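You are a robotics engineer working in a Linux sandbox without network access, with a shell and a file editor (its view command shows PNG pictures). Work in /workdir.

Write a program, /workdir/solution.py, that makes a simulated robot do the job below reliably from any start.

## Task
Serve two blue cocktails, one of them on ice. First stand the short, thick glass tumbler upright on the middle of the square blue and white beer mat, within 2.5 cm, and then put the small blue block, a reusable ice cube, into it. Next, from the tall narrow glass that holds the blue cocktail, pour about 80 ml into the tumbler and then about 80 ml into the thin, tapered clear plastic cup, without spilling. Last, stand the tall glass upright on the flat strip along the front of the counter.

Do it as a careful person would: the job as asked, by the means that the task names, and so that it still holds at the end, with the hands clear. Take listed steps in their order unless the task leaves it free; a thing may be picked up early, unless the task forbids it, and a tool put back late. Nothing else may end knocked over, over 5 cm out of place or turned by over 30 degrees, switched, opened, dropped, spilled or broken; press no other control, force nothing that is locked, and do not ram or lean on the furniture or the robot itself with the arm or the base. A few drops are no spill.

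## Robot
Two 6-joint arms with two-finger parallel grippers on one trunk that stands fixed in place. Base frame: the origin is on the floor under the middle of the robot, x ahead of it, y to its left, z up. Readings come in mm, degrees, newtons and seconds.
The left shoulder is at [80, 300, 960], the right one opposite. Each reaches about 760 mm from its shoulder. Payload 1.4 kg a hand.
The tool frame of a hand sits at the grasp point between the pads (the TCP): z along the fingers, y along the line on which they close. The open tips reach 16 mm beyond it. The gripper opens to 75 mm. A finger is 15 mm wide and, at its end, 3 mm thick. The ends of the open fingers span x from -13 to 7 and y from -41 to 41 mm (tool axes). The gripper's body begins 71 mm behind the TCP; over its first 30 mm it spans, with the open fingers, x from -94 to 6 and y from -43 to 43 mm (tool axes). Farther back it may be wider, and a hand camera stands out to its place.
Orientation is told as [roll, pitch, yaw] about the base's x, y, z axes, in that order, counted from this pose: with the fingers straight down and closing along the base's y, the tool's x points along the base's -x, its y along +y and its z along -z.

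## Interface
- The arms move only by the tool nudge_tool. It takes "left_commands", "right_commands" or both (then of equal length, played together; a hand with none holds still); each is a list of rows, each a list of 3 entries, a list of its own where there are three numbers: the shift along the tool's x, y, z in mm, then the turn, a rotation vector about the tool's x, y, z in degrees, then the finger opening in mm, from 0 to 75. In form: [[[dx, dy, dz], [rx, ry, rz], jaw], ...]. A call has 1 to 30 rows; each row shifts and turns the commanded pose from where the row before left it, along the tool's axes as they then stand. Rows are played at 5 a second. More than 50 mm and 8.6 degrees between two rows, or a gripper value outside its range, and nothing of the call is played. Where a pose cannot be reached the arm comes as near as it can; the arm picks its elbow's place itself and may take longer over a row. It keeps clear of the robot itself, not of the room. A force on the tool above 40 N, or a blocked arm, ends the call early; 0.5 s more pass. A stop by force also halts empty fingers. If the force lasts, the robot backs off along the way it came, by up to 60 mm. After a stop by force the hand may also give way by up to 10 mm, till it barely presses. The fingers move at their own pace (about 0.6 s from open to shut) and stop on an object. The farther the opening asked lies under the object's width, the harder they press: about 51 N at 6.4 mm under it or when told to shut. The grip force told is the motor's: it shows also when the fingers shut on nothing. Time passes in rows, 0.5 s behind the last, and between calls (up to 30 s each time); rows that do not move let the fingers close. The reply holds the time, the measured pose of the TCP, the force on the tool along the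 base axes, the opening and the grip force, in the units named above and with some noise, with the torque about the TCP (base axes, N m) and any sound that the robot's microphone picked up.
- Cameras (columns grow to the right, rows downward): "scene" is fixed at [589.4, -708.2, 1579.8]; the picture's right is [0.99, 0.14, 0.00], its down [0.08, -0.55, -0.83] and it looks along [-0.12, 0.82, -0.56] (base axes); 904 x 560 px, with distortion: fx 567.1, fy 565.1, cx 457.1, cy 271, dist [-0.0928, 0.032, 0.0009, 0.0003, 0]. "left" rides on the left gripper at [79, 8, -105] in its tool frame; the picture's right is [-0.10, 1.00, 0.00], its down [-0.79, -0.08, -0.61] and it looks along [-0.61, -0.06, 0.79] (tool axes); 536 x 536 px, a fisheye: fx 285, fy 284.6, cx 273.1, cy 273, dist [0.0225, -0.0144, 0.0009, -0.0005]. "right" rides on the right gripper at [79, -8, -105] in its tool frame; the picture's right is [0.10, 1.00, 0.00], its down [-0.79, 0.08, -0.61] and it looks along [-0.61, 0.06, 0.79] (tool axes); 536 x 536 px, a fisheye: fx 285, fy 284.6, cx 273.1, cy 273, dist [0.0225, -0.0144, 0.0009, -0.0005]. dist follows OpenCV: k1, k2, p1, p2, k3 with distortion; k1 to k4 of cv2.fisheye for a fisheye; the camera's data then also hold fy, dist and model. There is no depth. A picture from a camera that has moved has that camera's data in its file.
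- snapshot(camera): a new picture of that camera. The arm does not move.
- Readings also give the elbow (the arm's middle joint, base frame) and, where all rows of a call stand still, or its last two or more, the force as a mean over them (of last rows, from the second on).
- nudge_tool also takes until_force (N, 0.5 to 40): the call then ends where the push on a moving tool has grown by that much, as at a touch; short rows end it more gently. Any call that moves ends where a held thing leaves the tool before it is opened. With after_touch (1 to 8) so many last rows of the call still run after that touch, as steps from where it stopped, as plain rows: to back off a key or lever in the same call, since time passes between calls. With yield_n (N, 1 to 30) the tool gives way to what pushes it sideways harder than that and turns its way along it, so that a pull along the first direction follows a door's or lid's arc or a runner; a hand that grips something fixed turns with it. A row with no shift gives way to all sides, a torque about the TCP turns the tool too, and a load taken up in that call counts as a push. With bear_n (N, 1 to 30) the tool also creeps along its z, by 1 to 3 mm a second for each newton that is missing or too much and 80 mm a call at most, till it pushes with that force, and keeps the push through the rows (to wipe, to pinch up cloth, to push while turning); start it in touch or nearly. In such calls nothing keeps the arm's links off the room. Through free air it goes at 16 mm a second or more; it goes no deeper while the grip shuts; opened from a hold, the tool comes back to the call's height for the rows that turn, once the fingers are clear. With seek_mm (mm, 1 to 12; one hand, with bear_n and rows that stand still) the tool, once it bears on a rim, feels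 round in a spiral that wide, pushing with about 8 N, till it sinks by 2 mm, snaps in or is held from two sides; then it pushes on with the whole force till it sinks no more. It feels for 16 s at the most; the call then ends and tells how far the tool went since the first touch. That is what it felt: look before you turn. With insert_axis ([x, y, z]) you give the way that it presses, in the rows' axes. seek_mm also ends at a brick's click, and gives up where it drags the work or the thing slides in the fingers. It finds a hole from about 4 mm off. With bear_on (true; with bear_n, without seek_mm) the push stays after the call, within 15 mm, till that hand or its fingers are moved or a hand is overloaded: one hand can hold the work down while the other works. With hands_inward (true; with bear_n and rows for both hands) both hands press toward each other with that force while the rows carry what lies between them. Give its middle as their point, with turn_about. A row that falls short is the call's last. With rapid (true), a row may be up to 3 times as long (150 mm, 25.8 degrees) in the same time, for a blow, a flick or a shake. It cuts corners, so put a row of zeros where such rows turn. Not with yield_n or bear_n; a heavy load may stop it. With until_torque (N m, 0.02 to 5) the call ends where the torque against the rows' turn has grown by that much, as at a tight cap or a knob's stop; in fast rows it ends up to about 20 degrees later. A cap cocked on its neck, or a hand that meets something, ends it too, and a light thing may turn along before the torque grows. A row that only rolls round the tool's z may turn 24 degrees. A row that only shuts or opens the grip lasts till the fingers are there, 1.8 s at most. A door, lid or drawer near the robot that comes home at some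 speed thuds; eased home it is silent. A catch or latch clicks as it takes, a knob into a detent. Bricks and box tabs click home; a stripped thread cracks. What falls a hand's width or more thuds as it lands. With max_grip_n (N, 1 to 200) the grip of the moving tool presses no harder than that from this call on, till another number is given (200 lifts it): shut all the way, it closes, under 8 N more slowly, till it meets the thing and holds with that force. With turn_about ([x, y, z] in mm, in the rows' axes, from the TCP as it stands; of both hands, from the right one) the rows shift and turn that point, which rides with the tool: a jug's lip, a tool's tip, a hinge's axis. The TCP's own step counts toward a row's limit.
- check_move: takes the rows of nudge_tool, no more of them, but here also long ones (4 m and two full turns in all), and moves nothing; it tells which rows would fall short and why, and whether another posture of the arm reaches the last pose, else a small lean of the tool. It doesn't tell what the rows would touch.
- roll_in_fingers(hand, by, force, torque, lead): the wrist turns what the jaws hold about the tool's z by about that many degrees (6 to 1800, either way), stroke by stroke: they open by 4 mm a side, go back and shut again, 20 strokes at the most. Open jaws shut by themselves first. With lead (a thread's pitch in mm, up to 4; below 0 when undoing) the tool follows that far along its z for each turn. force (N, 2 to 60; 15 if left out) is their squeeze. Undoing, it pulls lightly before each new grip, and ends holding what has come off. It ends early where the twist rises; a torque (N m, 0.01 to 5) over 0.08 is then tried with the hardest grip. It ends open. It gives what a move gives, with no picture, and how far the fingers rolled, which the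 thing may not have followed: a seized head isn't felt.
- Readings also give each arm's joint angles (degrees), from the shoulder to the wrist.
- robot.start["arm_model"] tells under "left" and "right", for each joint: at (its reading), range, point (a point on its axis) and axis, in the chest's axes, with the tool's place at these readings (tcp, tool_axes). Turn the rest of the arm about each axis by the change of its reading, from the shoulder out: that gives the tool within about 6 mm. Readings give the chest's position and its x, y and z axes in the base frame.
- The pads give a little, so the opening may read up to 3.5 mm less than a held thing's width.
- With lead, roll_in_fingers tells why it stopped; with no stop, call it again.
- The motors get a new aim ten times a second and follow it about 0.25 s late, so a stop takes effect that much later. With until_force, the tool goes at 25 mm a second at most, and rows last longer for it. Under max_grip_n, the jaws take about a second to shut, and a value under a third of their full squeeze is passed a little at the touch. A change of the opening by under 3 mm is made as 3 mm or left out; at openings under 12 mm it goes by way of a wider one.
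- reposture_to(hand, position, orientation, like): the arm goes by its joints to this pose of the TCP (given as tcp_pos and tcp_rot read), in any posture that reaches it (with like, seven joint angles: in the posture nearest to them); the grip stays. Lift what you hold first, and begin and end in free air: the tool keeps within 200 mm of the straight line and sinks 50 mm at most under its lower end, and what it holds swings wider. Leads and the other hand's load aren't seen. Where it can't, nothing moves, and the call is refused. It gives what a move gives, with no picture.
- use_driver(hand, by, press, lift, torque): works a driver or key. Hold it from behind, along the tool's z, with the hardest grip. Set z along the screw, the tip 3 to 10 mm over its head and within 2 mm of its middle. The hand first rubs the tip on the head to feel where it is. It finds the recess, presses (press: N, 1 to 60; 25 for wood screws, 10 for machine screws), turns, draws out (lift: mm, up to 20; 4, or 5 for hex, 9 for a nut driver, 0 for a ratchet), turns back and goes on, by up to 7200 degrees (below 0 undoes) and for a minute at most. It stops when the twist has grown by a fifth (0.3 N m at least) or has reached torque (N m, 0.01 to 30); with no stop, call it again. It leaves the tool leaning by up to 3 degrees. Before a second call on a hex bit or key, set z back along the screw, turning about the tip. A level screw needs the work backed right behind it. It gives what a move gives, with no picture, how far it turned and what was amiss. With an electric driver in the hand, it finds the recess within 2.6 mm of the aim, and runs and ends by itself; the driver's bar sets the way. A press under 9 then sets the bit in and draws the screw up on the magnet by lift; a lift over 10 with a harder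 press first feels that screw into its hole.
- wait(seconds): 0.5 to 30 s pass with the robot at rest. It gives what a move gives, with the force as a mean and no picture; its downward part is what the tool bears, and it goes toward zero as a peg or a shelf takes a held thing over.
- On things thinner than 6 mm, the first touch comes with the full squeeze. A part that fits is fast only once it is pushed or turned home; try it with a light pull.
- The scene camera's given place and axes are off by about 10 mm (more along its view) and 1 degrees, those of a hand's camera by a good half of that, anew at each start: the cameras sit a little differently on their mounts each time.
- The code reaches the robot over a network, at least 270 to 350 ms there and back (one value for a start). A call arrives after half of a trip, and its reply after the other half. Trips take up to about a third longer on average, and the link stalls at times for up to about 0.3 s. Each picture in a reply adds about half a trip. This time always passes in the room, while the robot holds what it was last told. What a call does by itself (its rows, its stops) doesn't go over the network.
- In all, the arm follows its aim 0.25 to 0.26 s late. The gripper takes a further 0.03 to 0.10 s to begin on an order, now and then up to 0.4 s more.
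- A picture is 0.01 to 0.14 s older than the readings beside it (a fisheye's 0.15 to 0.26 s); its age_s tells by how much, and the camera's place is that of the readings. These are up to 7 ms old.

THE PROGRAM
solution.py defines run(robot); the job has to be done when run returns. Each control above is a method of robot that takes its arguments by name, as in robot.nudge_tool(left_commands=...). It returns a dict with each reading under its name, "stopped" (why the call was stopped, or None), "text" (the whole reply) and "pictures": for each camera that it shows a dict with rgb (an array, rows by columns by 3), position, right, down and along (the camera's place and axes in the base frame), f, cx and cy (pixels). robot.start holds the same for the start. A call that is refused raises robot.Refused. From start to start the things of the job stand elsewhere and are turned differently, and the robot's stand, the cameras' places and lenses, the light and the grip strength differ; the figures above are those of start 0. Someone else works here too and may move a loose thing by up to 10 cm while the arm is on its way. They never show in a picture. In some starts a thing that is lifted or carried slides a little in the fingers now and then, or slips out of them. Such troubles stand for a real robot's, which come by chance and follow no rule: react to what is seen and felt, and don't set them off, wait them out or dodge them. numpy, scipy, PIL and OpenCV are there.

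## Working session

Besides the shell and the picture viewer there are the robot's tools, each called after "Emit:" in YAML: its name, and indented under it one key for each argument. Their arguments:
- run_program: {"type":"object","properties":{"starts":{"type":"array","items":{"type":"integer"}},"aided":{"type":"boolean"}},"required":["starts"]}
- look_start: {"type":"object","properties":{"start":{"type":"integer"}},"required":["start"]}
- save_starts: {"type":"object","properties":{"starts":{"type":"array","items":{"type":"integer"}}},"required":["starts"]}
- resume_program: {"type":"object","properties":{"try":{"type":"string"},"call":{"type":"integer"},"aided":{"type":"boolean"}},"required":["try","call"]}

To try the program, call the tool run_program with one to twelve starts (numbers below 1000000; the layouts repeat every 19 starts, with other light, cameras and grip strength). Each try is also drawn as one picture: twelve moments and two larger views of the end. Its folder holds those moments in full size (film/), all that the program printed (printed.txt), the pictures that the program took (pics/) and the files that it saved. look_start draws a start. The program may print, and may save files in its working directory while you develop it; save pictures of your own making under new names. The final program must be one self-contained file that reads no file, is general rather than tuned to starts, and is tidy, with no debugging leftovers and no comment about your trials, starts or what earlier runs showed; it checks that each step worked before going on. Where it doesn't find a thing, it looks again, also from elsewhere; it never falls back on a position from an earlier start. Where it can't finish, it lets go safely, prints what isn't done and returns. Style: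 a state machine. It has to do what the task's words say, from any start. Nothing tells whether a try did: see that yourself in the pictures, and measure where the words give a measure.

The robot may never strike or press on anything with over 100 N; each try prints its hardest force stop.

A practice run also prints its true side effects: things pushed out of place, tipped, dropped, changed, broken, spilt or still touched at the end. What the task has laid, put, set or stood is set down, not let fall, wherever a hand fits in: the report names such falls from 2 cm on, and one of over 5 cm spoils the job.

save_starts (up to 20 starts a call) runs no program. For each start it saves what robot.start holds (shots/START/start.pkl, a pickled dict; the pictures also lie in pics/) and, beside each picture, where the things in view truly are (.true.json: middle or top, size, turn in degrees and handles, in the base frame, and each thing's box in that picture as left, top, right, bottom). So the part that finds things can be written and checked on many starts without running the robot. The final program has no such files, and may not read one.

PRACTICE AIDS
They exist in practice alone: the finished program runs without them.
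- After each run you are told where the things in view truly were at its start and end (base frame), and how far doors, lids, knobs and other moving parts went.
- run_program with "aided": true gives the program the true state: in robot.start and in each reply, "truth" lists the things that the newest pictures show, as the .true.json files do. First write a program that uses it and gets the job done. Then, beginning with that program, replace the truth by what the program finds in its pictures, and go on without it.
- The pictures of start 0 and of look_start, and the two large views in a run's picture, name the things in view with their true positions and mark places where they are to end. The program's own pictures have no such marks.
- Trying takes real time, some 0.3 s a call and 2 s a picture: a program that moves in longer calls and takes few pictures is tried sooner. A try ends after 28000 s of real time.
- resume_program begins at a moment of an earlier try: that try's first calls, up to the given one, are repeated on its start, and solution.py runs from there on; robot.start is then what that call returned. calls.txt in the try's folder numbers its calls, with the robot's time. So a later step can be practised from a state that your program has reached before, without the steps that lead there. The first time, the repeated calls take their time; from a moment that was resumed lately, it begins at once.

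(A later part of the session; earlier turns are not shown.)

```bash
cd /workdir && dev/notes.sh '#(2[3-9]|3[0-3]) .*(grip|seat|settled|holds|SETBACK)' runs/014_start3018 runs/014_start3004 | cut -c1-150; dev/notes.sh 'holds tumbler' runs/014_* | grep -v '###' | cut -c1-85; python3 dev/showseat.py 014_start3018:30 014_start3004:26 014_start3018:43 2>&1 | tail -3
```

```text
### runs/014_start3018
#24 t60 settled left at [588. 176. 1046.] err [-1.1 1.2 -0. ] [0.1 0.3 -0.2] trim [0.3 0.4 -0.3 -0. 0.7 0.3]
#27 t64 settled left at [588. 176. 986.] err [0.4 0.8 1.2] [-0. 0.1 -0.2] trim [0.2 -0.6 0. -0.3 0.5 0.1]
#28 t66 grip 0.0 -> 7.0 err [-1. 1. -0.5] [0.1 0.5 -0.1]
#30 t69 seat tumbler 0.63 shift [14.1 7. 18.4] slid 24.2 lean [0. -0. 0.]
#32 t74 grip 36.0 -> 36.2 err [-0.9 -7.9 -7.3] [-0.8 0.4 -0.6]
#33 t77 SETBACK the tumbler slid in the fingers
### runs/014_start3004
#23 t46 settled right at [561. -2. 986.] err [0.1 0.1 1.6] [0.1 0.1 -0.2] trim [-0.2 -0.8 0.1 -0.3 -0.2 0. ]
#24 t48 grip 0.0 -> 6.4 err [-1. 0.8 0.1] [0.2 0.4 0.1]
#26 t50 seat tumbler 0.65 shift [17.6 2.6 0.6] slid 17.8 lean [0. -0. 0.]
#28 t56 grip 36.0 -> 36.0 err [2.9 0.8 -11.6] [-0.5 0.6 -0.1]
#29 t59 SETBACK the tumbler slid in the fingers
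#32 t62 grip 36.0 -> 36.0 err [0.8 0.7 -5.3] [-0.4 0.7 -0.1]
#32 t64 holds tumbler left pitch 52.0 az 20 width 6.6 6.2 foot [64.5 34.3 55.2] offse
#43 t79 holds tumbler right pitch 52.0 az 39 width 6.0 6.0 foot [66.7 -32.6 56.6] off
#30 t59 holds tumbler right pitch 45.0 az 14 width 5.1 4.9 foot [60.2 33. 66.8] offse
#33 t71 holds tumbler left pitch 60.0 az 16 width 8.0 7.4 foot [73.7 30.9 45.3] offse
#33 t68 holds tumbler left pitch 60.0 az 10 width 7.2 6.8 foot [73.4 -32.4 49.4] offs
#34 t71 holds tumbler left pitch 45.0 az 18 width 6.1 5.8 foot [56.7 -33.7 65.2] offs
#30 t61 holds tumbler left pitch 52.0 az 20 width 6.2 6.2 foot [66.5 33.5 55.8] offse
#34 t69 holds tumbler left pitch 45.0 az 3 width 6.1 6.1 foot [55.5 -35.3 62.1] offse
#30 t64 holds tumbler left pitch 52.0 az 0 width 6.0 6.0 foot [64.8 -35. 57.7] offset
#45 t93 holds tumbler left pitch 52.0 az 21 width 6.4 6.4 foot [65.6 -32.5 53.3] offs
#38 t71 holds tumbler right pitch 25.0 az 14 width 4.6 4.6 foot [32.7 37.4 78.6] offs
#34 t64 holds tumbler right pitch 60.0 az 49 width 8.5 6.9 foot [69.5 -32.9 49.4] off
```

View /tmp/a.png

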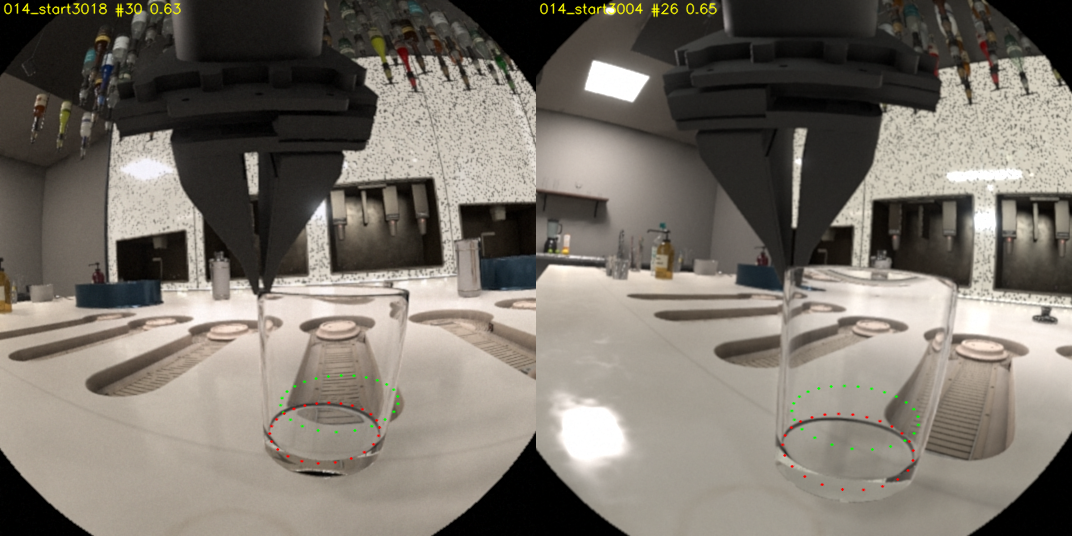

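```bash
cd /workdir && cat > dev/tpitch.py <<'EOF'
from truepose import *
m=module(); gp=m.grasp_poses; src=open('/tmp/built.py').read()
for s in range(19):
    d,T=shot(s); TR={n:tplace(T[NM[n]]) for n in m.SHAPES}
    class R: start=d; Refused=KeyError
    J=m.Job(R()); W=J.world
    for n in TR: W.put(n,TR[n],3)
    W.confirmed=set(TR); out=[]
    for h in J.crew.hands: h.aim=J.crew.rest(h)
    for P in (35,45,49,52,56,60):
        comb=m.combinations
        m.combinations=lambda *c:comb(*[(P,) if isinstance(x,tuple) and x==(25,35,45,52,60) else x for x in c])
        g=J.planner.grasp(J.crew.hands,'tumbler',lambda h,l:J.planner.placing(h,l,[W.top('mat')])[1]); m.combinations=comb
        out.append('%d:%s'%(P,'  -  ' if not g else '%s%4.1f'%(g.hand.name[0],g.merit+.2*P)))
    print(s,' '.join(out),TR['tumbler'][:2].round(),TR['mat'][:2].round())
EOF
cd dev && python3 tpitch.py
```

```text
0 35:  -   45:  -   49:l 7.5 52:l 7.4 56:l 7.4 60:l 7.3 [488. 273.] [515. -81.]
1 35:  -   45:  -   49:  -   52:  -   56:l 7.4 60:l 7.3 [538. 125.] [560. -88.]
2 35:  -   45:  -   49:r 6.8 52:r 7.0 56:r 7.0 60:r 6.9 [594. -20.] [ 561. -169.]
3 35:  -   45:r 7.2 49:r 7.5 52:r 7.4 56:r 7.4 60:r 7.3 [580. -33.] [ 598. -153.]
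4 35:  -   45:  -   49:  -   52:  -   56:r 5.8 60:r 7.1 [585.  71.] [ 480. -211.]
5 35:  -   45:  -   49:  -   52:r 7.1 56:r 7.3 60:r 7.3 [589.  22.] [ 449. -241.]
6 35:  -   45:  -   49:  -   52:  -   56:  -   60:l 6.8 [580. 238.] [621. -45.]
7 35:  -   45:l 7.6 49:l 7.5 52:l 7.5 56:l 7.4 60:l 7.3 [541. 225.] [491. -47.]
8 35:  -   45:  -   49:l 5.4 52:l 7.5 56:l 7.4 60:l 7.3 [507. 293.] [625.  74.]
9 35:  -   45:  -   49:l 7.5 52:l 7.5 56:l 7.4 60:l 7.3 [498. 126.] [528. -72.]
10 35:  -   45:l 7.6 49:l 7.5 52:l 7.5 56:l 7.4 60:l 7.3 [600. 243.] [543. 113.]
11 35:  -   45:r 3.3 49:r 7.2 52:l 7.5 56:l 7.4 60:l 7.3 [425. 164.] [579. -35.]
12 35:  -   45:  -   49:l 7.5 52:l 7.4 56:l 7.4 60:l 7.3 [458. 192.] [ 497. -107.]
13 35:  -   45:  -   49:l 7.4 52:l 7.5 56:l 7.4 60:l 7.3 [594.  37.] [457. -24.]
14 35:  -   45:l 7.5 49:l 7.5 52:l 7.5 56:l 7.4 60:l 7.3 [604.  99.] [509. -51.]
15 35:  -   45:  -   49:l 4.4 52:l 7.5 56:l 7.4 60:l 7.3 [602. 187.] [597.  12.]
16 35:  -   45:  -   49:l 7.5 52:l 7.5 56:l 7.4 60:l 7.3 [602. 145.] [ 458. -142.]
17 35:  -   45:r 7.4 49:r 7.5 52:r 7.4 56:r 7.4 60:r 7.3 [484.  73.] [ 435. -233.]
18 35:  -   45:  -   49:r 7.4 52:r 7.4 56:r 7.4 60:l 7.3 [485.  86.] [596. -48.]
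```

```bash
cd /workdir && python3 - <<'EOF'
def sub(p,a,b):
    s=open(p).read(); assert s.count(a)==1,(p,a); open(p,'w').write(s.replace(a,b))
sub('src/h_plan.py','''    if name == "tumbler":   # pinched by its wall
        azimuth, pitch, side = combinations(radial + np.arange(-60, 61, 12), (25, 35, 45, 52, 60), (-1, 1))''',
'''    if name == "tumbler":   # pinched by its wall, which holds the better the steeper the fingers are
        azimuth, pitch, side = combinations(radial + np.arange(-60, 61, 12), (25, 35, 44, 48, 51, 54, 57, 60), (-1, 1))''')
sub('src/f_hand.py','''    def holds_badly(self):
        load = self.load
        return np.linalg.norm(load.foot - load.seat) > 18 or abs(self.width() - load.width) > min(0.3 * load.width, 4)
''','''    def holds_badly(self):
        """Whether the load has slid far in the fingers or is about to slip off them."""
        return self.load.slid() > 18 or abs(self.width() - self.load.width) > min(0.3 * self.load.width, 4)
''')
sub('src/f_hand.py','''    def lean(self):''','''    def slid(self):
        return float(np.linalg.norm(self.foot - self.seat))

    def lean(self):''')
sub('src/f_hand.py','''    def masked(self, view''','''    def has_in_sight(self, points):
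        """Whether points given in tool axes show well inside the hand's pictures."""
        return self.blank.sees(self.blank.middle + 1.15 * (self.pixels(points) - self.blank.middle))

    def masked(self, view''')
sub('src/k_job.py','''        self.lag = 1.8                              # tilt that a pour needs beyond the reckoned one
        self.tipped = None                          # the tool's axes at the steepest of a pour not yet gauged''',
'''        self.lag = 1.9                              # tilt that a pour needs beyond the reckoned one
        self.tipped = None                          # the steepest tilt of a pour that is not yet gauged''')
sub('src/k_job.py','''        volume, hand, target = self.read_level(), self.crew.hand, self.pour.target
        poured = self.tipped is not None
''','''        hand, target, poured = self.crew.hand, self.pour.target, self.tipped is not None
        seat, volume = hand.load.axes, self.read_level()
''')
sub('src/k_job.py','''            lag = np.clip(hand.load.tilt(self.tipped) - brimming_tilt(volume), -3, 7)
            self.lag = lag if self.volume - volume > 6 else max(lag, self.lag)
''','''            change = np.clip(self.tipped - brimming_tilt(volume), -3, 7) - self.lag
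            trust = 0.6 if np.linalg.norm(turn_vector(seat.T @ hand.load.axes)) < 1 else 0.2
            self.lag += trust * (change if self.volume - volume > 6 else max(change, 0))
''')
sub('src/k_job.py','''        return self.stand_glass if hand.holds_badly() else self.tip_glass
''','''        floor = hand.load.foot + hand.load.axes @ wall(bearing(-UP @ hand.load.axes), GLASS_FLOOR)
        if hand.holds_badly() or hand.load.slid() > 6 and not hand.has_in_sight(floor):
            return self.stand_glass
        return self.tip_glass
''')
sub('src/k_job.py','''capacity(max(self.crew.hand.load.tilt(self.tipped) - self.lag, 1)))
        return (left - 28,''','''capacity(max(self.tipped - self.lag, 1)))
        return (left - 35,''')
sub('src/k_job.py','''(28 if served < 25 else 1)''','''(28 if served < 25 else 2)''')
sub('src/k_job.py','''self.tipped = hand.pose()[1]''','''self.tipped = hand.load.tilt(hand.pose()[1])''')
sub('dev/devlog.py',"j.crew.hand.load.tilt(j.tipped)","j.tipped")
sub('dev/fake.py',"m.capacity(l.tilt(J.tipped)-2.5)","m.capacity(J.tipped-2.5)")
sub('dev/tpour.py',"(28 if s<25 else 1)","(28 if s<25 else 1 if run<'runs/015' else 2)")
EOF
sed -n '/def gauge_glass/,/def read_level/p' src/k_job.py
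```

```text
    def gauge_glass(self):
        """Before and after each pour: how the glass sits in the fingers and how much has left it."""
        hand, target, poured = self.crew.hand, self.pour.target, self.tipped is not None
        seat, volume = hand.load.axes, self.read_level()
        if volume is None and not poured:
            return self.stand_glass
        if volume is None:
            volume = self.likely_volume()[1]
        if poured or self.served[target]:
            self.served[target] += self.volume - volume
        if poured:
            change = np.clip(self.tipped - brimming_tilt(volume), -3, 7) - self.lag
            trust = 0.6 if np.linalg.norm(turn_vector(seat.T @ hand.load.axes)) < 1 else 0.2
            self.lag += trust * (change if self.volume - volume > 6 else max(change, 0))
        self.volume, self.tipped, self.crew.weights["glass"] = volume, None, glass_weight(volume)
        if poured or target not in self.thirsty() or not self.pour.holds(self.world):
            return self.choose()
        floor = hand.load.foot + hand.load.axes @ wall(bearing(-UP @ hand.load.axes), GLASS_FLOOR)
        if hand.holds_badly() or hand.load.slid() > 6 and not hand.has_in_sight(floor):
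            return self.stand_glass
        return self.tip_glass

    def read_level(self):
```

```bash
cd /workdir && python3 - <<'EOF'
def sub(p,a,b):
    s=open(p).read(); assert s.count(a)==1,(p,a); open(p,'w').write(s.replace(a,b))
sub('src/f_hand.py','''    def has_in_sight(self, points):
        """Whether points given in tool axes show well inside the hand's pictures."""
        return self.blank.sees(self.blank.middle + 1.15 * (self.pixels(points) - self.blank.middle))

''','')
sub('src/k_job.py','''        floor = hand.load.foot + hand.load.axes @ wall(bearing(-UP @ hand.load.axes), GLASS_FLOOR)
        if hand.holds_badly() or hand.load.slid() > 6 and not hand.has_in_sight(floor):
''','''        if hand.holds_badly() or (hand.load.slid() > 6 and not floor_shows(hand)):
''')
sub('src/i_level.py','''class CloseUp:''','''def floor_shows(hand):
    """Whether the floor of the tall glass in a hand, from which levels are measured, lies well inside its pictures."""
    load, view = hand.load, hand.blank
    edge = load.foot + load.axes @ wall(bearing((hand.mount[0] - load.foot) @ load.axes), GLASS_FLOOR)
    return bool(view.sees(view.middle + 1.15 * (hand.pixels(edge) - view.middle)))


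class CloseUp:''')
EOF
cat src/*.py | awk 'length>120{print NR": "length}'
cat > /tmp/t.py <<'EOF'
import sys; sys.path.insert(0,'/workdir/dev')
from runv import *
m=module()
for run in ('runs/014_start3008','runs/013_start2028','runs/014_start3019','runs/013_start2027'):
    out=[]
    for r,h,v,T in replay(m,run,lambda r:'gauge' in r['tag'] and r['call']=='snapshot'):
        h.load=m.Load(*r['next']['hands'][h.name]['load']); out.append('%d:%.0f%s'%(r['n'],h.load.slid(),'' if m.floor_shows(h) else '!'))
    print(run,*out)
EOF
python3 /tmp/t.py; cd dev; (timeout 560 python3 fake.py 0 2>&1 | cut -c1-150 > /tmp/f0.txt) & timeout 560 python3 fuzz.py 14 40 2>&1 | cut -c1-250; wait; cat /tmp/f0.txt
```

```text
runs/014_start3008 94:1 96:2 103:5! 105:5! 109:5! 116:5! 118:5! 122:5! 129:5! 133:5! 139:5! 143:5! 149:6! 153:10! 160:15! 164:12! 171:12! 173:12! 175:12! 177:12!
runs/013_start2028 134:5 136:5 143:5 147:5 155:5 159:5 166:5 168:4 172:4 179:8 181:12 185:18! 192:18! 194:29! 196:28! 198:28!
runs/014_start3019 94:5 96:5 104:5 108:5 114:5 118:5 124:11 126:18 130:25! 158:9 165:4
runs/013_start2027 87:3 89:3 96:3 100:3 106:3 110:3 116:3 120:8 127:8
Poured into the tumbler: 76 ml
Poured into the cup: 78 ml
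0 t 232 pics 32 cpu 2.2 ['tumbler:l48', 'cube:l52', 'fall 28', 'glass:r75'] setbacks 0 {'tumbler': 76, 'cup': 78} 
Poured into the tumbler: 76 ml
Poured into the cup: 78 ml
1 t 226 pics 33 cpu 2.0 ['tumbler:r57', 'cube:r40', 'fall 23', 'glass:r75'] setbacks 0 {'tumbler': 76, 'cup': 78} 
Poured into the tumbler: 76 ml
Poured into the cup: 78 ml
2 t 251 pics 34 cpu 2.7 ['tumbler:r51', 'glass:r75', 'cube:r35', 'fall 21', 'glass:r75'] setbacks 0 {'tumbler': 76, 'cup': 78} 
Poured into the tumbler: 76 ml
Poured into the cup: 78 ml
3 t 212 pics 33 cpu 2.0 ['tumbler:r48', 'cube:r44', 'fall 24', 'glass:r75'] setbacks 0 {'tumbler': 76, 'cup': 78} 
Poured into the tumbler: 76 ml
Poured into the cup: 78 ml
4 t 224 pics 33 cpu 1.9 ['tumbler:r57', 'cube:r30', 'fall 19', 'glass:r75'] setbacks 0 {'tumbler': 76, 'cup': 78} 
Poured into the tumbler: 76 ml
Poured into the cup: 78 ml
5 t 218 pics 32 cpu 2.1 ['tumbler:r54', 'cube:r24', 'fall 17', 'glass:r75'] setbacks 0 {'tumbler': 76, 'cup': 78} 
Poured into the tumbler: 76 ml
Poured into the cup: 78 ml
6 t 233 pics 32 cpu 2.1 ['tumbler:l60', 'cube:r56', 'fall 30', 'glass:r75'] setbacks 0 {'tumbler': 76, 'cup': 78} 
Poured into the tumbler: 76 ml
Poured into the cup: 78 ml
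7 t 232 pics 33 cpu 2.3 ['tumbler:l44', 'cube:l44', 'fall 24', 'glass:r75'] setbacks 0 {'tumbler': 76, 'cup': 78} 
Poured into the tumbler: 76 ml
Poured into the cup: 78 ml
8 t 230 pics 32 cpu 2.1 ['tumbler:l51', 'cube:l52', 'fall 28', 'glass:r75'] setbacks 0 {'tumbler': 76, 'cup': 78} 
Poured into the tumbler: 76 ml
Poured into the cup: 78 ml
9 t 232 pics 32 cpu 2.4 ['tumbler:l48', 'cube:l56', 'fall 30', 'glass:r75'] setbacks 0 {'tumbler': 76, 'cup': 78} 
Poured into the tumbler: 76 ml
Poured into the cup: 78 ml
10 t 229 pics 32 cpu 2.1 ['tumbler:l44', 'cube:l35', 'fall 21', 'glass:r75'] setbacks 0 {'tumbler': 76, 'cup': 78} 
Poured into the tumbler: 76 ml
Poured into the cup: 78 ml
11 t 216 pics 32 cpu 2.3 ['tumbler:r48', 'cube:r48', 'fall 26', 'glass:r75'] setbacks 0 {'tumbler': 76, 'cup': 78} 
Poured into the tumbler: 76 ml
Poured into the cup: 78 ml
12 t 229 pics 32 cpu 2.4 ['tumbler:l48', 'cube:r30', 'fall 19', 'glass:r75'] setbacks 0 {'tumbler': 76, 'cup': 78} 
Poured into the tumbler: 76 ml
Poured into the cup: 78 ml
13 t 225 pics 32 cpu 2.0 ['tumbler:l48', 'cube:l35', 'fall 21', 'glass:r75'] setbacks 0 {'tumbler': 76, 'cup': 78} 
Poured into the tumbler: 76 ml
Poured into the cup: 78 ml
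14 t 228 pics 33 cpu 2.2 ['tumbler:l44', 'cube:l48', 'fall 26', 'glass:r75'] setbacks 0 {'tumbler': 76, 'cup': 78} 
Poured into the tumbler: 76 ml
Poured into the cup: 78 ml
15 t 258 pics 34 cpu 2.6 ['tumbler:l51', 'glass:l75', 'cube:l52', 'fall 28', 'glass:r75'] setbacks 0 {'tumbler': 76, 'cup': 78} 
Poured into the tumbler: 76 ml
Poured into the cup: 78 ml
16 t 235 pics 32 cpu 2.0 ['tumbler:l48', 'cube:r44', 'fall 24', 'glass:r75'] setbacks 0 {'tumbler': 76, 'cup': 78} 
Poured into the tumbler: 76 ml
Poured into the cup: 78 ml
17 t 221 pics 32 cpu 2.3 ['tumbler:r44', 'cube:r17', 'fall 15', 'glass:r75'] setbacks 0 {'tumbler': 76, 'cup': 78} 
Poured into the tumbler: 76 ml
Poured into the cup: 78 ml
18 t 211 pics 32 cpu 2.3 ['tumbler:r48', 'cube:r52', 'fall 28', 'glass:r75'] setbacks 0 {'tumbler': 76, 'cup': 78} 
```

```bash
cd /workdir && cat > dev/tnear.py <<'EOF'
from truepose import *
m=module(); rng=np.random.default_rng(1); res={}
for s in range(19):
    d,T=shot(s); TR={n:tplace(T[NM[n]]) for n in m.SHAPES}
    class R: start=d; Refused=KeyError
    J=m.Job(R()); W=J.world; TR['tumbler'][:2]=TR['mat'][:2]
    for h in J.crew.hands: h.aim=J.crew.rest(h)
    for dist in (75,90,110,130):
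      for k in range(4):
        for _ in range(50):
            p=np.r_[TR['tumbler'][:3]+dist*m.heading(rng.uniform(0,360)),rng.uniform(0,90)]
            if TR['cup'][0]-300<p[0]<TR['cup'][0]-75 and m.flat_distance(p,TR['glass'])>75: break
        else: continue
        TR['cube']=p
        for n in TR: W.put(n,TR[n],3)
        W.confirmed=set(TR); J.strip=TR['cup'][0]-190; P=J.planner
        a=bool(P.grasp(J.crew.hands,'cube',lambda h,l:J.cube_placing(h,l)[1]))
        W.places.pop('glass'); spots=P.free_spots('cube',[J.strip-40,J.strip],np.arange(-120,121,30))
        b=a or bool(P.grasp(J.crew.hands,'cube',lambda h,l:J.cube_placing(h,l)[1])) or len(spots) and bool(P.grasp(J.crew.hands,'cube',lambda h,l:P.placing(h,l,spots)[1]))
        res.setdefault(dist,[]).append((a,b))
for k,v in res.items(): print(k,len(v),np.mean(v,0))
EOF
cd dev && python3 tnear.py
```

```text
75 76 [0.32 0.38]
90 76 [0.51 0.63]
110 76 [0.72 0.89]
130 76 [0.83 0.99]
```

```bash
cd /workdir && python3 - <<'EOF'
p='src/k_job.py'; s=open(p).read()
old=s[s.index("    def take(self, name"):s.index("    def take_tumbler")]
new='''    def take(self, name, onward):
        """Picks a thing up or, where that can't be done, makes room for it."""
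        self.crew.glance()
        if self.planner.grasp(self.crew.hands, name, onward):
            self.crew.pick(name, onward)
        else:
            self.make_room(name, onward)

    def make_room(self, name, onward):
        """Moves the tall glass away if that helps, or else the thing itself, if need be after its neighbour."""
        hands, planner, places = self.crew.hands, self.planner, self.world.places
        self.shifts += 1
        if self.shifts > 4:
            raise Setback(f"no room can be made for the {name}")
        if name != "glass":
            glass = places.pop("glass")
            helps = planner.grasp(hands, name, onward)
            places["glass"] = glass
            if helps:
                return self.move_away("glass", name)
        if not planner.grasp(hands, name, lambda hand, load: planner.placing(hand, load, self.handy_spots(name))[1]):
            others = places.keys() - {name, "mat", "cup", *["cube"] * self.iced}
            self.move_away(min(others, key=lambda other: flat_distance(places[other], places[name])), name)
        self.crew.carry(name, self.handy_spots(name))

    def handy_spots(self, name):
        """Free places that both hands reach."""
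        return self.planner.free_spots(name, [self.strip - 40, self.strip], np.arange(-150, 151, 30))

    def move_away(self, name, other):
        places = self.world.places
        spots = self.planner.free_spots(name, [self.strip], np.arange(-480, 121 if name == "glass" else 361, 30))
        self.crew.carry(name, [spot for spot in spots
                               if min(flat_distance(spot, places[k]) for k in (other, "mat")) > 200])

'''
s=s.replace(old,new); open(p,'w').write(s)
def sub(p,a,b):
    s=open(p).read(); assert s.count(a)==1,(p,a); open(p,'w').write(s.replace(a,b))
sub('src/j_crew.py','''    def let_go(self, pose):''','''    def carry(self, name, spots):
        """Moves a thing to the handiest of some spots."""
        self.pick(name, lambda hand, load: self.planner.placing(hand, load, spots)[1])
        self.stand_at(spots)

    def let_go(self, pose):''')
sub('src/j_crew.py','''self.planner.placing(hand, hand.load, spots) if len(spots) else (None, -np.inf)''','''self.planner.placing(hand, hand.load, spots)''')
sub('src/h_plan.py','''        which, swing = combinations(np.arange(len(feet))''','''        if not len(feet):
            return None, -np.inf
        which, swing = combinations(np.arange(len(feet))''')
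EOF
grep -n "iced\|'cube'" dev/fuzz.py | head -5 | cut -c1-200; grep -n '"cube"' src/*.py | cut -c1-170
```

```text
7:    rng=np.random.default_rng(seed); m=module(); d,T=shot(s); TR={n:tplace(T[NM[n]]) for n in m.SHAPES}; ev=[]; S=dict(held=None,iced=False,V=200.,got={'tumbler':0,'cup':0})
12:        if n=='cube' and m.flat_distance(f,TR['tumbler'])<20: S['iced']=True
29:                n=min(('tumbler','cube','glass'),key=lambda n:np.linalg.norm(TR[n][:3]+(m.SHAPES[n].height-10-50*(n=='glass'))*m.UP-p))
30:                if m.flat_distance(TR[n],p)<55 and not chance(.05,'miss'): S['held']=n; s.hold={'tumbler':6,'cube':43,'glass':61}[n]
31:            elif S['held'] and H is J.crew.hand and (w>1 or (H.pose()[0][2]<1030 or S['held']=='cube') and chance(.03,'slip '+S['held'])): drop(H)
src/c_shapes.py:171:SHAPES = {"mat": MAT, "cube": CUBE, "glass": GLASS, "tumbler": TUMBLER, "cup": CUP}
src/h_plan.py:8:OPENINGS = {"tumbler": 36.0, "cube": 62.0, "glass": 75.0}
src/i_level.py:147:SEATS = {"glass": seat_of_glass, "tumbler": seat_of_tumbler, "cube": seat_of_cube}
src/j_crew.py:8:    HELD_WIDTHS = {"tumbler": (SHUT, 14.0), "cube": (39.0, 50.0), "glass": (55.0, 67.0)}
src/j_crew.py:51:        for other in others - {"cube"}:
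src/k_job.py:65:        if not self.iced and "cube" not in self.world.places:
src/k_job.py:84:        for name in ("glass", "tumbler", "mat", "cube", "cup"):
src/k_job.py:88:            self.strip = np.mean([self.world.places[name][0] for name in ("glass", "tumbler", "mat", "cube")])
src/k_job.py:112:            others = places.keys() - {name, "mat", "cup", *["cube"] * self.iced}
src/k_job.py:141:        self.take("cube", lambda hand, load: self.cube_placing(hand, load)[1])
src/k_job.py:149:            crew.stand_at(self.planner.free_spots("cube", [self.strip - 40, self.strip], np.arange(-240, 241, 30)))
src/k_job.py:168:        hand.grip(OPENINGS["cube"])
src/k_job.py:180:                self.world.confirmed.add("cube")
src/k_job.py:183:            self.world.forget("cube")
src/k_job.py:308:            if name != "cube":   # the cube is first sought in the tumbler
```

```bash
cd /workdir && wc -l src/*.py && cat src/k_job.py
```

```text
   80 src/a_head.py
   88 src/b_view.py
  295 src/c_shapes.py
   54 src/d_fingers.py
   76 src/e_arm.py
  239 src/f_hand.py
  115 src/g_map.py
  225 src/h_plan.py
  147 src/i_level.py
  277 src/j_crew.py
  325 src/k_job.py
 1921 total


# ---------------------------------------------------------------- the job

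class Job:
    """The state machine. Each state is a method that returns the next state, or None at the end."""

    SERVING = 80.0   # ml
    STEPS, SETBACKS = 80, 10   # after so many of either, the job is given up

    def __init__(self, robot):
        self.robot, self.crew = robot, Crew(robot)
        self.world, self.planner = self.crew.world, self.crew.planner
        self.strip = None                           # an x that lies well on the counter's front strip
        self.shifts = 0                             # how often a thing was moved to make room
        self.iced = self.glass_stood = False
        self.served = {"tumbler": 0.0, "cup": 0.0}  # ml
        self.volume = None                          # ml in the tall glass
        self.pour = None                            # the way to pour into the vessel that is next
        self.lag = 1.9                              # tilt that a pour needs beyond the reckoned one
        self.tipped = None                          # the steepest tilt of a pour that is not yet gauged

    def run(self):
        state, steps, setbacks = self.prepare, 0, 0
        while state and setbacks < self.SETBACKS + 3:
            steps += 1
            try:
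                state = state() if steps < self.STEPS and setbacks < self.SETBACKS else self.give_up()
            except (Setback, self.robot.Refused) as setback:
                print(f"Setback: {setback}")
                state, setbacks = self.recover, setbacks + 1
        for name, served in self.served.items():
            print(f"Poured into the {name}: {served:.0f} ml")
        for step in self.undone():
            print(f"Not done: {step}")

    # -- what is left to do

    def off_mat(self):
        """Whether the tumbler has to be stood on the mat; with the ice in it, only if it is near the limit."""
        places = self.world.places
        return (not {"tumbler", "mat"} <= places.keys()
                or flat_distance(places["tumbler"], places["mat"]) > (22 if self.iced else 17))

    def thirsty(self):
        return [name for name, served in self.served.items() if served < self.SERVING - 7]

    def undone(self):
        return (["standing the tumbler on the mat"] * self.off_mat()
                + ["putting the ice cube into the tumbler"] * (not self.iced)
                + [f"pouring into the {name}" for name in self.thirsty()]
                + ["standing the tall glass on the strip"] * (not self.glass_stood))

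    def choose(self):
        """The first step that isn't done."""
        load = self.crew.hand.load
        if self.world.confirmed != SHAPES.keys():
            return self.survey
        if load and load.name == "glass":
            if self.tipped is not None:
                return self.gauge_glass
            return self.aim_pour if self.iced and self.thirsty() else self.stand_glass
        if load:
            return self.place_tumbler if load.name == "tumbler" else self.lower_cube
        if not self.iced and "cube" not in self.world.places:
            return self.check_ice
        if self.off_mat():
            return self.take_tumbler
        if not self.iced:
            return self.take_cube
        return self.take_glass if self.thirsty() or not self.glass_stood else self.finish

    # -- states

    def prepare(self):
        for hand in self.crew.hands:
            position, axes = hand.aim
            hand.move([(at_height(position, max(position[2], 1000)), axes), self.crew.rest(hand)])
            hand.calibrate()
        return self.survey

    def survey(self):
        scene = self.crew.glance()
        for name in ("glass", "tumbler", "mat", "cube", "cup"):
            if name not in self.world.confirmed:
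                self.crew.search(name, scene)
        if self.strip is None:
            self.strip = np.mean([self.world.places[name][0] for name in ("glass", "tumbler", "mat", "cube")])
        return self.choose()

    def take(self, name, onward):
        """Picks a thing up or, where that can't be done, makes room for it."""
        self.crew.glance()
        if self.planner.grasp(self.crew.hands, name, onward):
            self.crew.pick(name, onward)
        else:
            self.make_room(name, onward)

    def make_room(self, name, onward):
        """Moves the tall glass away if that helps, or else the thing itself, if need be after its neighbour."""
        hands, planner, places = self.crew.hands, self.planner, self.world.places
        self.shifts += 1
        if self.shifts > 4:
            raise Setback(f"no room can be made for the {name}")
        if name != "glass":
            glass = places.pop("glass")
            helps = planner.grasp(hands, name, onward)
            places["glass"] = glass
            if helps:
                return self.move_away("glass", name)
        if not planner.grasp(hands, name, lambda hand, load: planner.placing(hand, load, self.handy_spots(name))[1]):
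            others = places.keys() - {name, "mat", "cup", *["cube"] * self.iced}
            self.move_away(min(others, key=lambda other: flat_distance(places[other], places[name])), name)
        self.crew.carry(name, self.handy_spots(name))

    def handy_spots(self, name):
        """Free places that both hands reach."""
        return self.planner.free_spots(name, [self.strip - 40, self.strip], np.arange(-150, 151, 30))

    def move_away(self, name, other):
        places = self.world.places
        spots = self.planner.free_spots(name, [self.strip], np.arange(-480, 121 if name == "glass" else 361, 30))
        self.crew.carry(name, [spot for spot in spots
                               if min(flat_distance(spot, places[k]) for k in (other, "mat")) > 200])

    def take_tumbler(self):
        self.take("tumbler", lambda hand, load: self.planner.placing(hand, load, [self.world.top("mat")])[1])
        return self.choose()

    def place_tumbler(self):
        crew, hand = self.crew, self.crew.hand
        crew.close_in("mat", lambda: raised(self.planner.placing(hand, hand.load, [self.world.top("mat")])[0], LIFT))
        crew.stand_at([self.world.top("mat")])
        crew.inspect("tumbler", hand.aim)
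        return self.choose()

    def cube_placing(self, hand, load):
        return self.planner.placing(hand, load, [self.world.top("tumbler") - 45 * UP], ["tumbler"])

    def take_cube(self):
        self.take("cube", lambda hand, load: self.cube_placing(hand, load)[1])
        return self.choose()

    def lower_cube(self):
        crew, hand = self.crew, self.crew.hand
        crew.find_seat(crew.close_in("tumbler", lambda: raised(self.cube_placing(hand, hand.load)[0], 65)))
        (_, axes), comfort = self.cube_placing(hand, hand.load)
        if comfort < -1.5:
            crew.stand_at(self.planner.free_spots("cube", [self.strip - 40, self.strip], np.arange(-240, 241, 30)))
            return self.choose()
        hover = self.world.top("tumbler") + 12 * UP - axes @ hand.load.foot, axes
        crew.go(raised(hover, 6))
        hand.move([hover], speed=40.0)
        hand.settle(1.5, 1.2)
        opening = hand.load.width + 7
        depth = self.room_for_fingers(hover, opening)
        try:
            for share, tries in ((0.5, 1), (1.0, 0)):
                hand.move([raised(hover, -share * depth)], speed=35.0)
                crew.check_hold()
                if hand.error()[0][2] < -12:
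                    raise Setback("the cube caught on the rim")
                hand.settle(2.0, 2.0, tries)
            hand.grip(opening)
            crew.unload()
        finally:
            hand.move([raised(hover, 6)], speed=60.0, weight=0.0, trim=np.zeros(6))
        hand.grip(OPENINGS["cube"])
        return self.check_ice

    def check_ice(self):
        """Looks whether the tumbler's inside is blue; if not, the cube has to be found again."""
        crew, pose = self.crew, self.crew.hand.aim
        for higher in (0, 50, 100):
            view = crew.inspect("tumbler", raised(pose, higher))
            inside = np.stack(combinations((-9, 0, 9), (-9, 0, 9), (28, 38, 48)), 1)
            pixels = view.project(self.world.places["tumbler"][None, :3] + inside)
            if np.mean(view.sees(pixels) & (sample(view.channels["blue"], pixels) > 0.15)) > 0.6:
                self.iced = True
                self.world.confirmed.add("cube")
                break
        else:
            self.world.forget("cube")
        return self.choose()

    def room_for_fingers(self, pose, opening):
        """How far the tool can sink from a pose before the fingers meet the tumbler's rim or the cube its floor."""
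        layers = FINGER.reshape(-1, 6, 3)
        points = np.linspace(layers[:-1], layers[1:], 12).reshape(-1, 3)
        points = posed(both_fingers(points, opening), *pose) - self.world.top("tumbler")
        to_floor = (pose[0] + pose[1] @ self.crew.hand.load.foot)[2] - COUNTER - 18
        return min(points[np.hypot(points[:, 0], points[:, 1]) > 35.5, 2].min(), to_floor)

    def take_glass(self):
        def onward(hand, load):
            comforts = [self.planner.pour(hand, load, name)[1] for name in self.thirsty()] + [10]
            return min(comforts[0], max(min(comforts), 1))

        self.take("glass", onward)
        self.glass_stood = False
        return self.choose()

    def aim_pour(self):
        """Plans the next pour and makes sure that its vessel stands where the plan has it."""
        hand, target = self.crew.hand, self.thirsty()[0]
        self.pour, comfort = self.planner.pour(hand, hand.load, target)
        if comfort <= 0:
            return self.stand_glass
        self.crew.inspect(target, self.beside_vessel())
        return self.gauge_glass if self.pour.holds(self.world) else self.aim_pour

    def beside_vessel(self):
        positions, axes = self.pour.poses(self.world, self.crew.hand.load, np.zeros(1))
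        return positions[0], axes[0]

    def gauge_glass(self):
        """Before and after each pour: how the glass sits in the fingers and how much has left it."""
        hand, target, poured = self.crew.hand, self.pour.target, self.tipped is not None
        seat, volume = hand.load.axes, self.read_level()
        if volume is None and not poured:
            return self.stand_glass
        if volume is None:
            volume = self.likely_volume()[1]
        if poured or self.served[target]:
            self.served[target] += self.volume - volume
        if poured:
            change = np.clip(self.tipped - brimming_tilt(volume), -3, 7) - self.lag
            trust = 0.6 if np.linalg.norm(turn_vector(seat.T @ hand.load.axes)) < 1 else 0.2
            self.lag += trust * (change if self.volume - volume > 6 else max(change, 0))
        self.volume, self.tipped, self.crew.weights["glass"] = volume, None, glass_weight(volume)
        if poured or target not in self.thirsty() or not self.pour.holds(self.world):
            return self.choose()
        if hand.holds_badly() or (hand.load.slid() > 6 and not floor_shows(hand)):
            return self.stand_glass
        return self.tip_glass

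    def read_level(self):
        """The ml in the glass, or None. A reading counts if it is as expected or agrees with one from elsewhere."""
        crew, hand, readings = self.crew, self.crew.hand, []
        for higher in (0, 35, 70, 105):
            crew.go(self.planner.above(hand, self.beside_vessel(), higher))
            view = crew.observe()[0]
            if not crew.find_seat(view):
                continue
            bounds, expected = self.likely_volume()
            volume, score = CloseUp(hand.in_tool_axes(view)).volume(hand.load, UP @ hand.pose()[1], bounds, expected)
            if score < 0.42:
                continue
            alike = [reading for reading in readings if abs(reading - volume) < 6]
            if alike or expected is not None and abs(volume - expected) < 8:
                return np.mean([volume, *alike])
            readings.append(volume)
        return None

    def likely_volume(self):
        """The bounds of what the glass can hold now, and what it most likely holds."""
        if self.volume is None:
            return (120, 320), None
        if self.tipped is None:
            return (self.volume - 20, self.volume + 20), self.volume
        left = min(self.volume, capacity(max(self.tipped - self.lag, 1)))
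        return (left - 35, self.volume + 12), left

    def tip_glass(self):
        """Tips the glass briskly to the brink, slowly on and back. The first pour stays well short of a serving."""
        crew, hand, served = self.crew, self.crew.hand, self.served[self.pour.target]
        portion = self.SERVING - served - (28 if served < 25 else 2)
        tilt = min(brimming_tilt(self.volume - portion) + self.lag, 87)

        def sweep(end, rate, **options):
            start = hand.load.tilt(hand.aim[1])
            tilts = np.linspace(start, end, 2 + int(abs(end - start) / 4))[1:]
            hand.move(list(zip(*self.pour.poses(self.world, hand.load, tilts))), 110.0, rate, **options)
            crew.check_hold()

        crew.go(self.beside_vessel())
        trim = hand.trim
        try:
            sweep(brimming_tilt(self.volume) + self.lag - 6, 22.0)
            hand.settle(3.0, 1.0, tries=2)
            sweep(tilt, 4.0, weight=glass_weight(self.volume - portion))
            hand.reading = self.robot.wait(seconds=2.0)
        finally:
            self.tipped = hand.load.tilt(hand.pose()[1])
            sweep(0, 25.0, trim=trim)
        return self.gauge_glass

    def stand_glass(self):
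        crew = self.crew
        crew.glance()
        ys = np.arange(-480, 241, 30) if not self.thirsty() else np.arange(-90, 91, 30)
        crew.stand_at(self.planner.free_spots("glass", [self.strip - 20, self.strip, self.strip + 20], ys))
        crew.inspect("glass", crew.hand.aim)
        self.glass_stood = not self.thirsty()
        return self.choose()

    def finish(self):
        self.crew.park()
        self.crew.glance()
        return self.choose() if self.off_mat() else None

    def recover(self):
        """After a setback: if the load is gone, lifts the hand clear and looks for it."""
        crew, hand = self.crew, self.crew.hand
        hand.reading = self.robot.wait(seconds=0.5)
        if hand.lost_load():
            name = hand.load.name
            if name != "cube":   # the cube is first sought in the tumbler
                self.world.forget(name)
            crew.unload()
            hand.move([self.planner.above(hand, hand.aim, 40)], speed=60.0, weight=0.0, trim=np.zeros(6))
            hand.grip(OPENINGS[name])
        return self.choose()

    def give_up(self):
        crew, load = self.crew, self.crew.hand.load
        self.world.confirmed = set(SHAPES)
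        if load and not crew.hand.lost_load():
            crew.stand_at([crew.origin], -np.inf)
        crew.unload()
        crew.park()


def run(robot):
    Job(robot).run()
```

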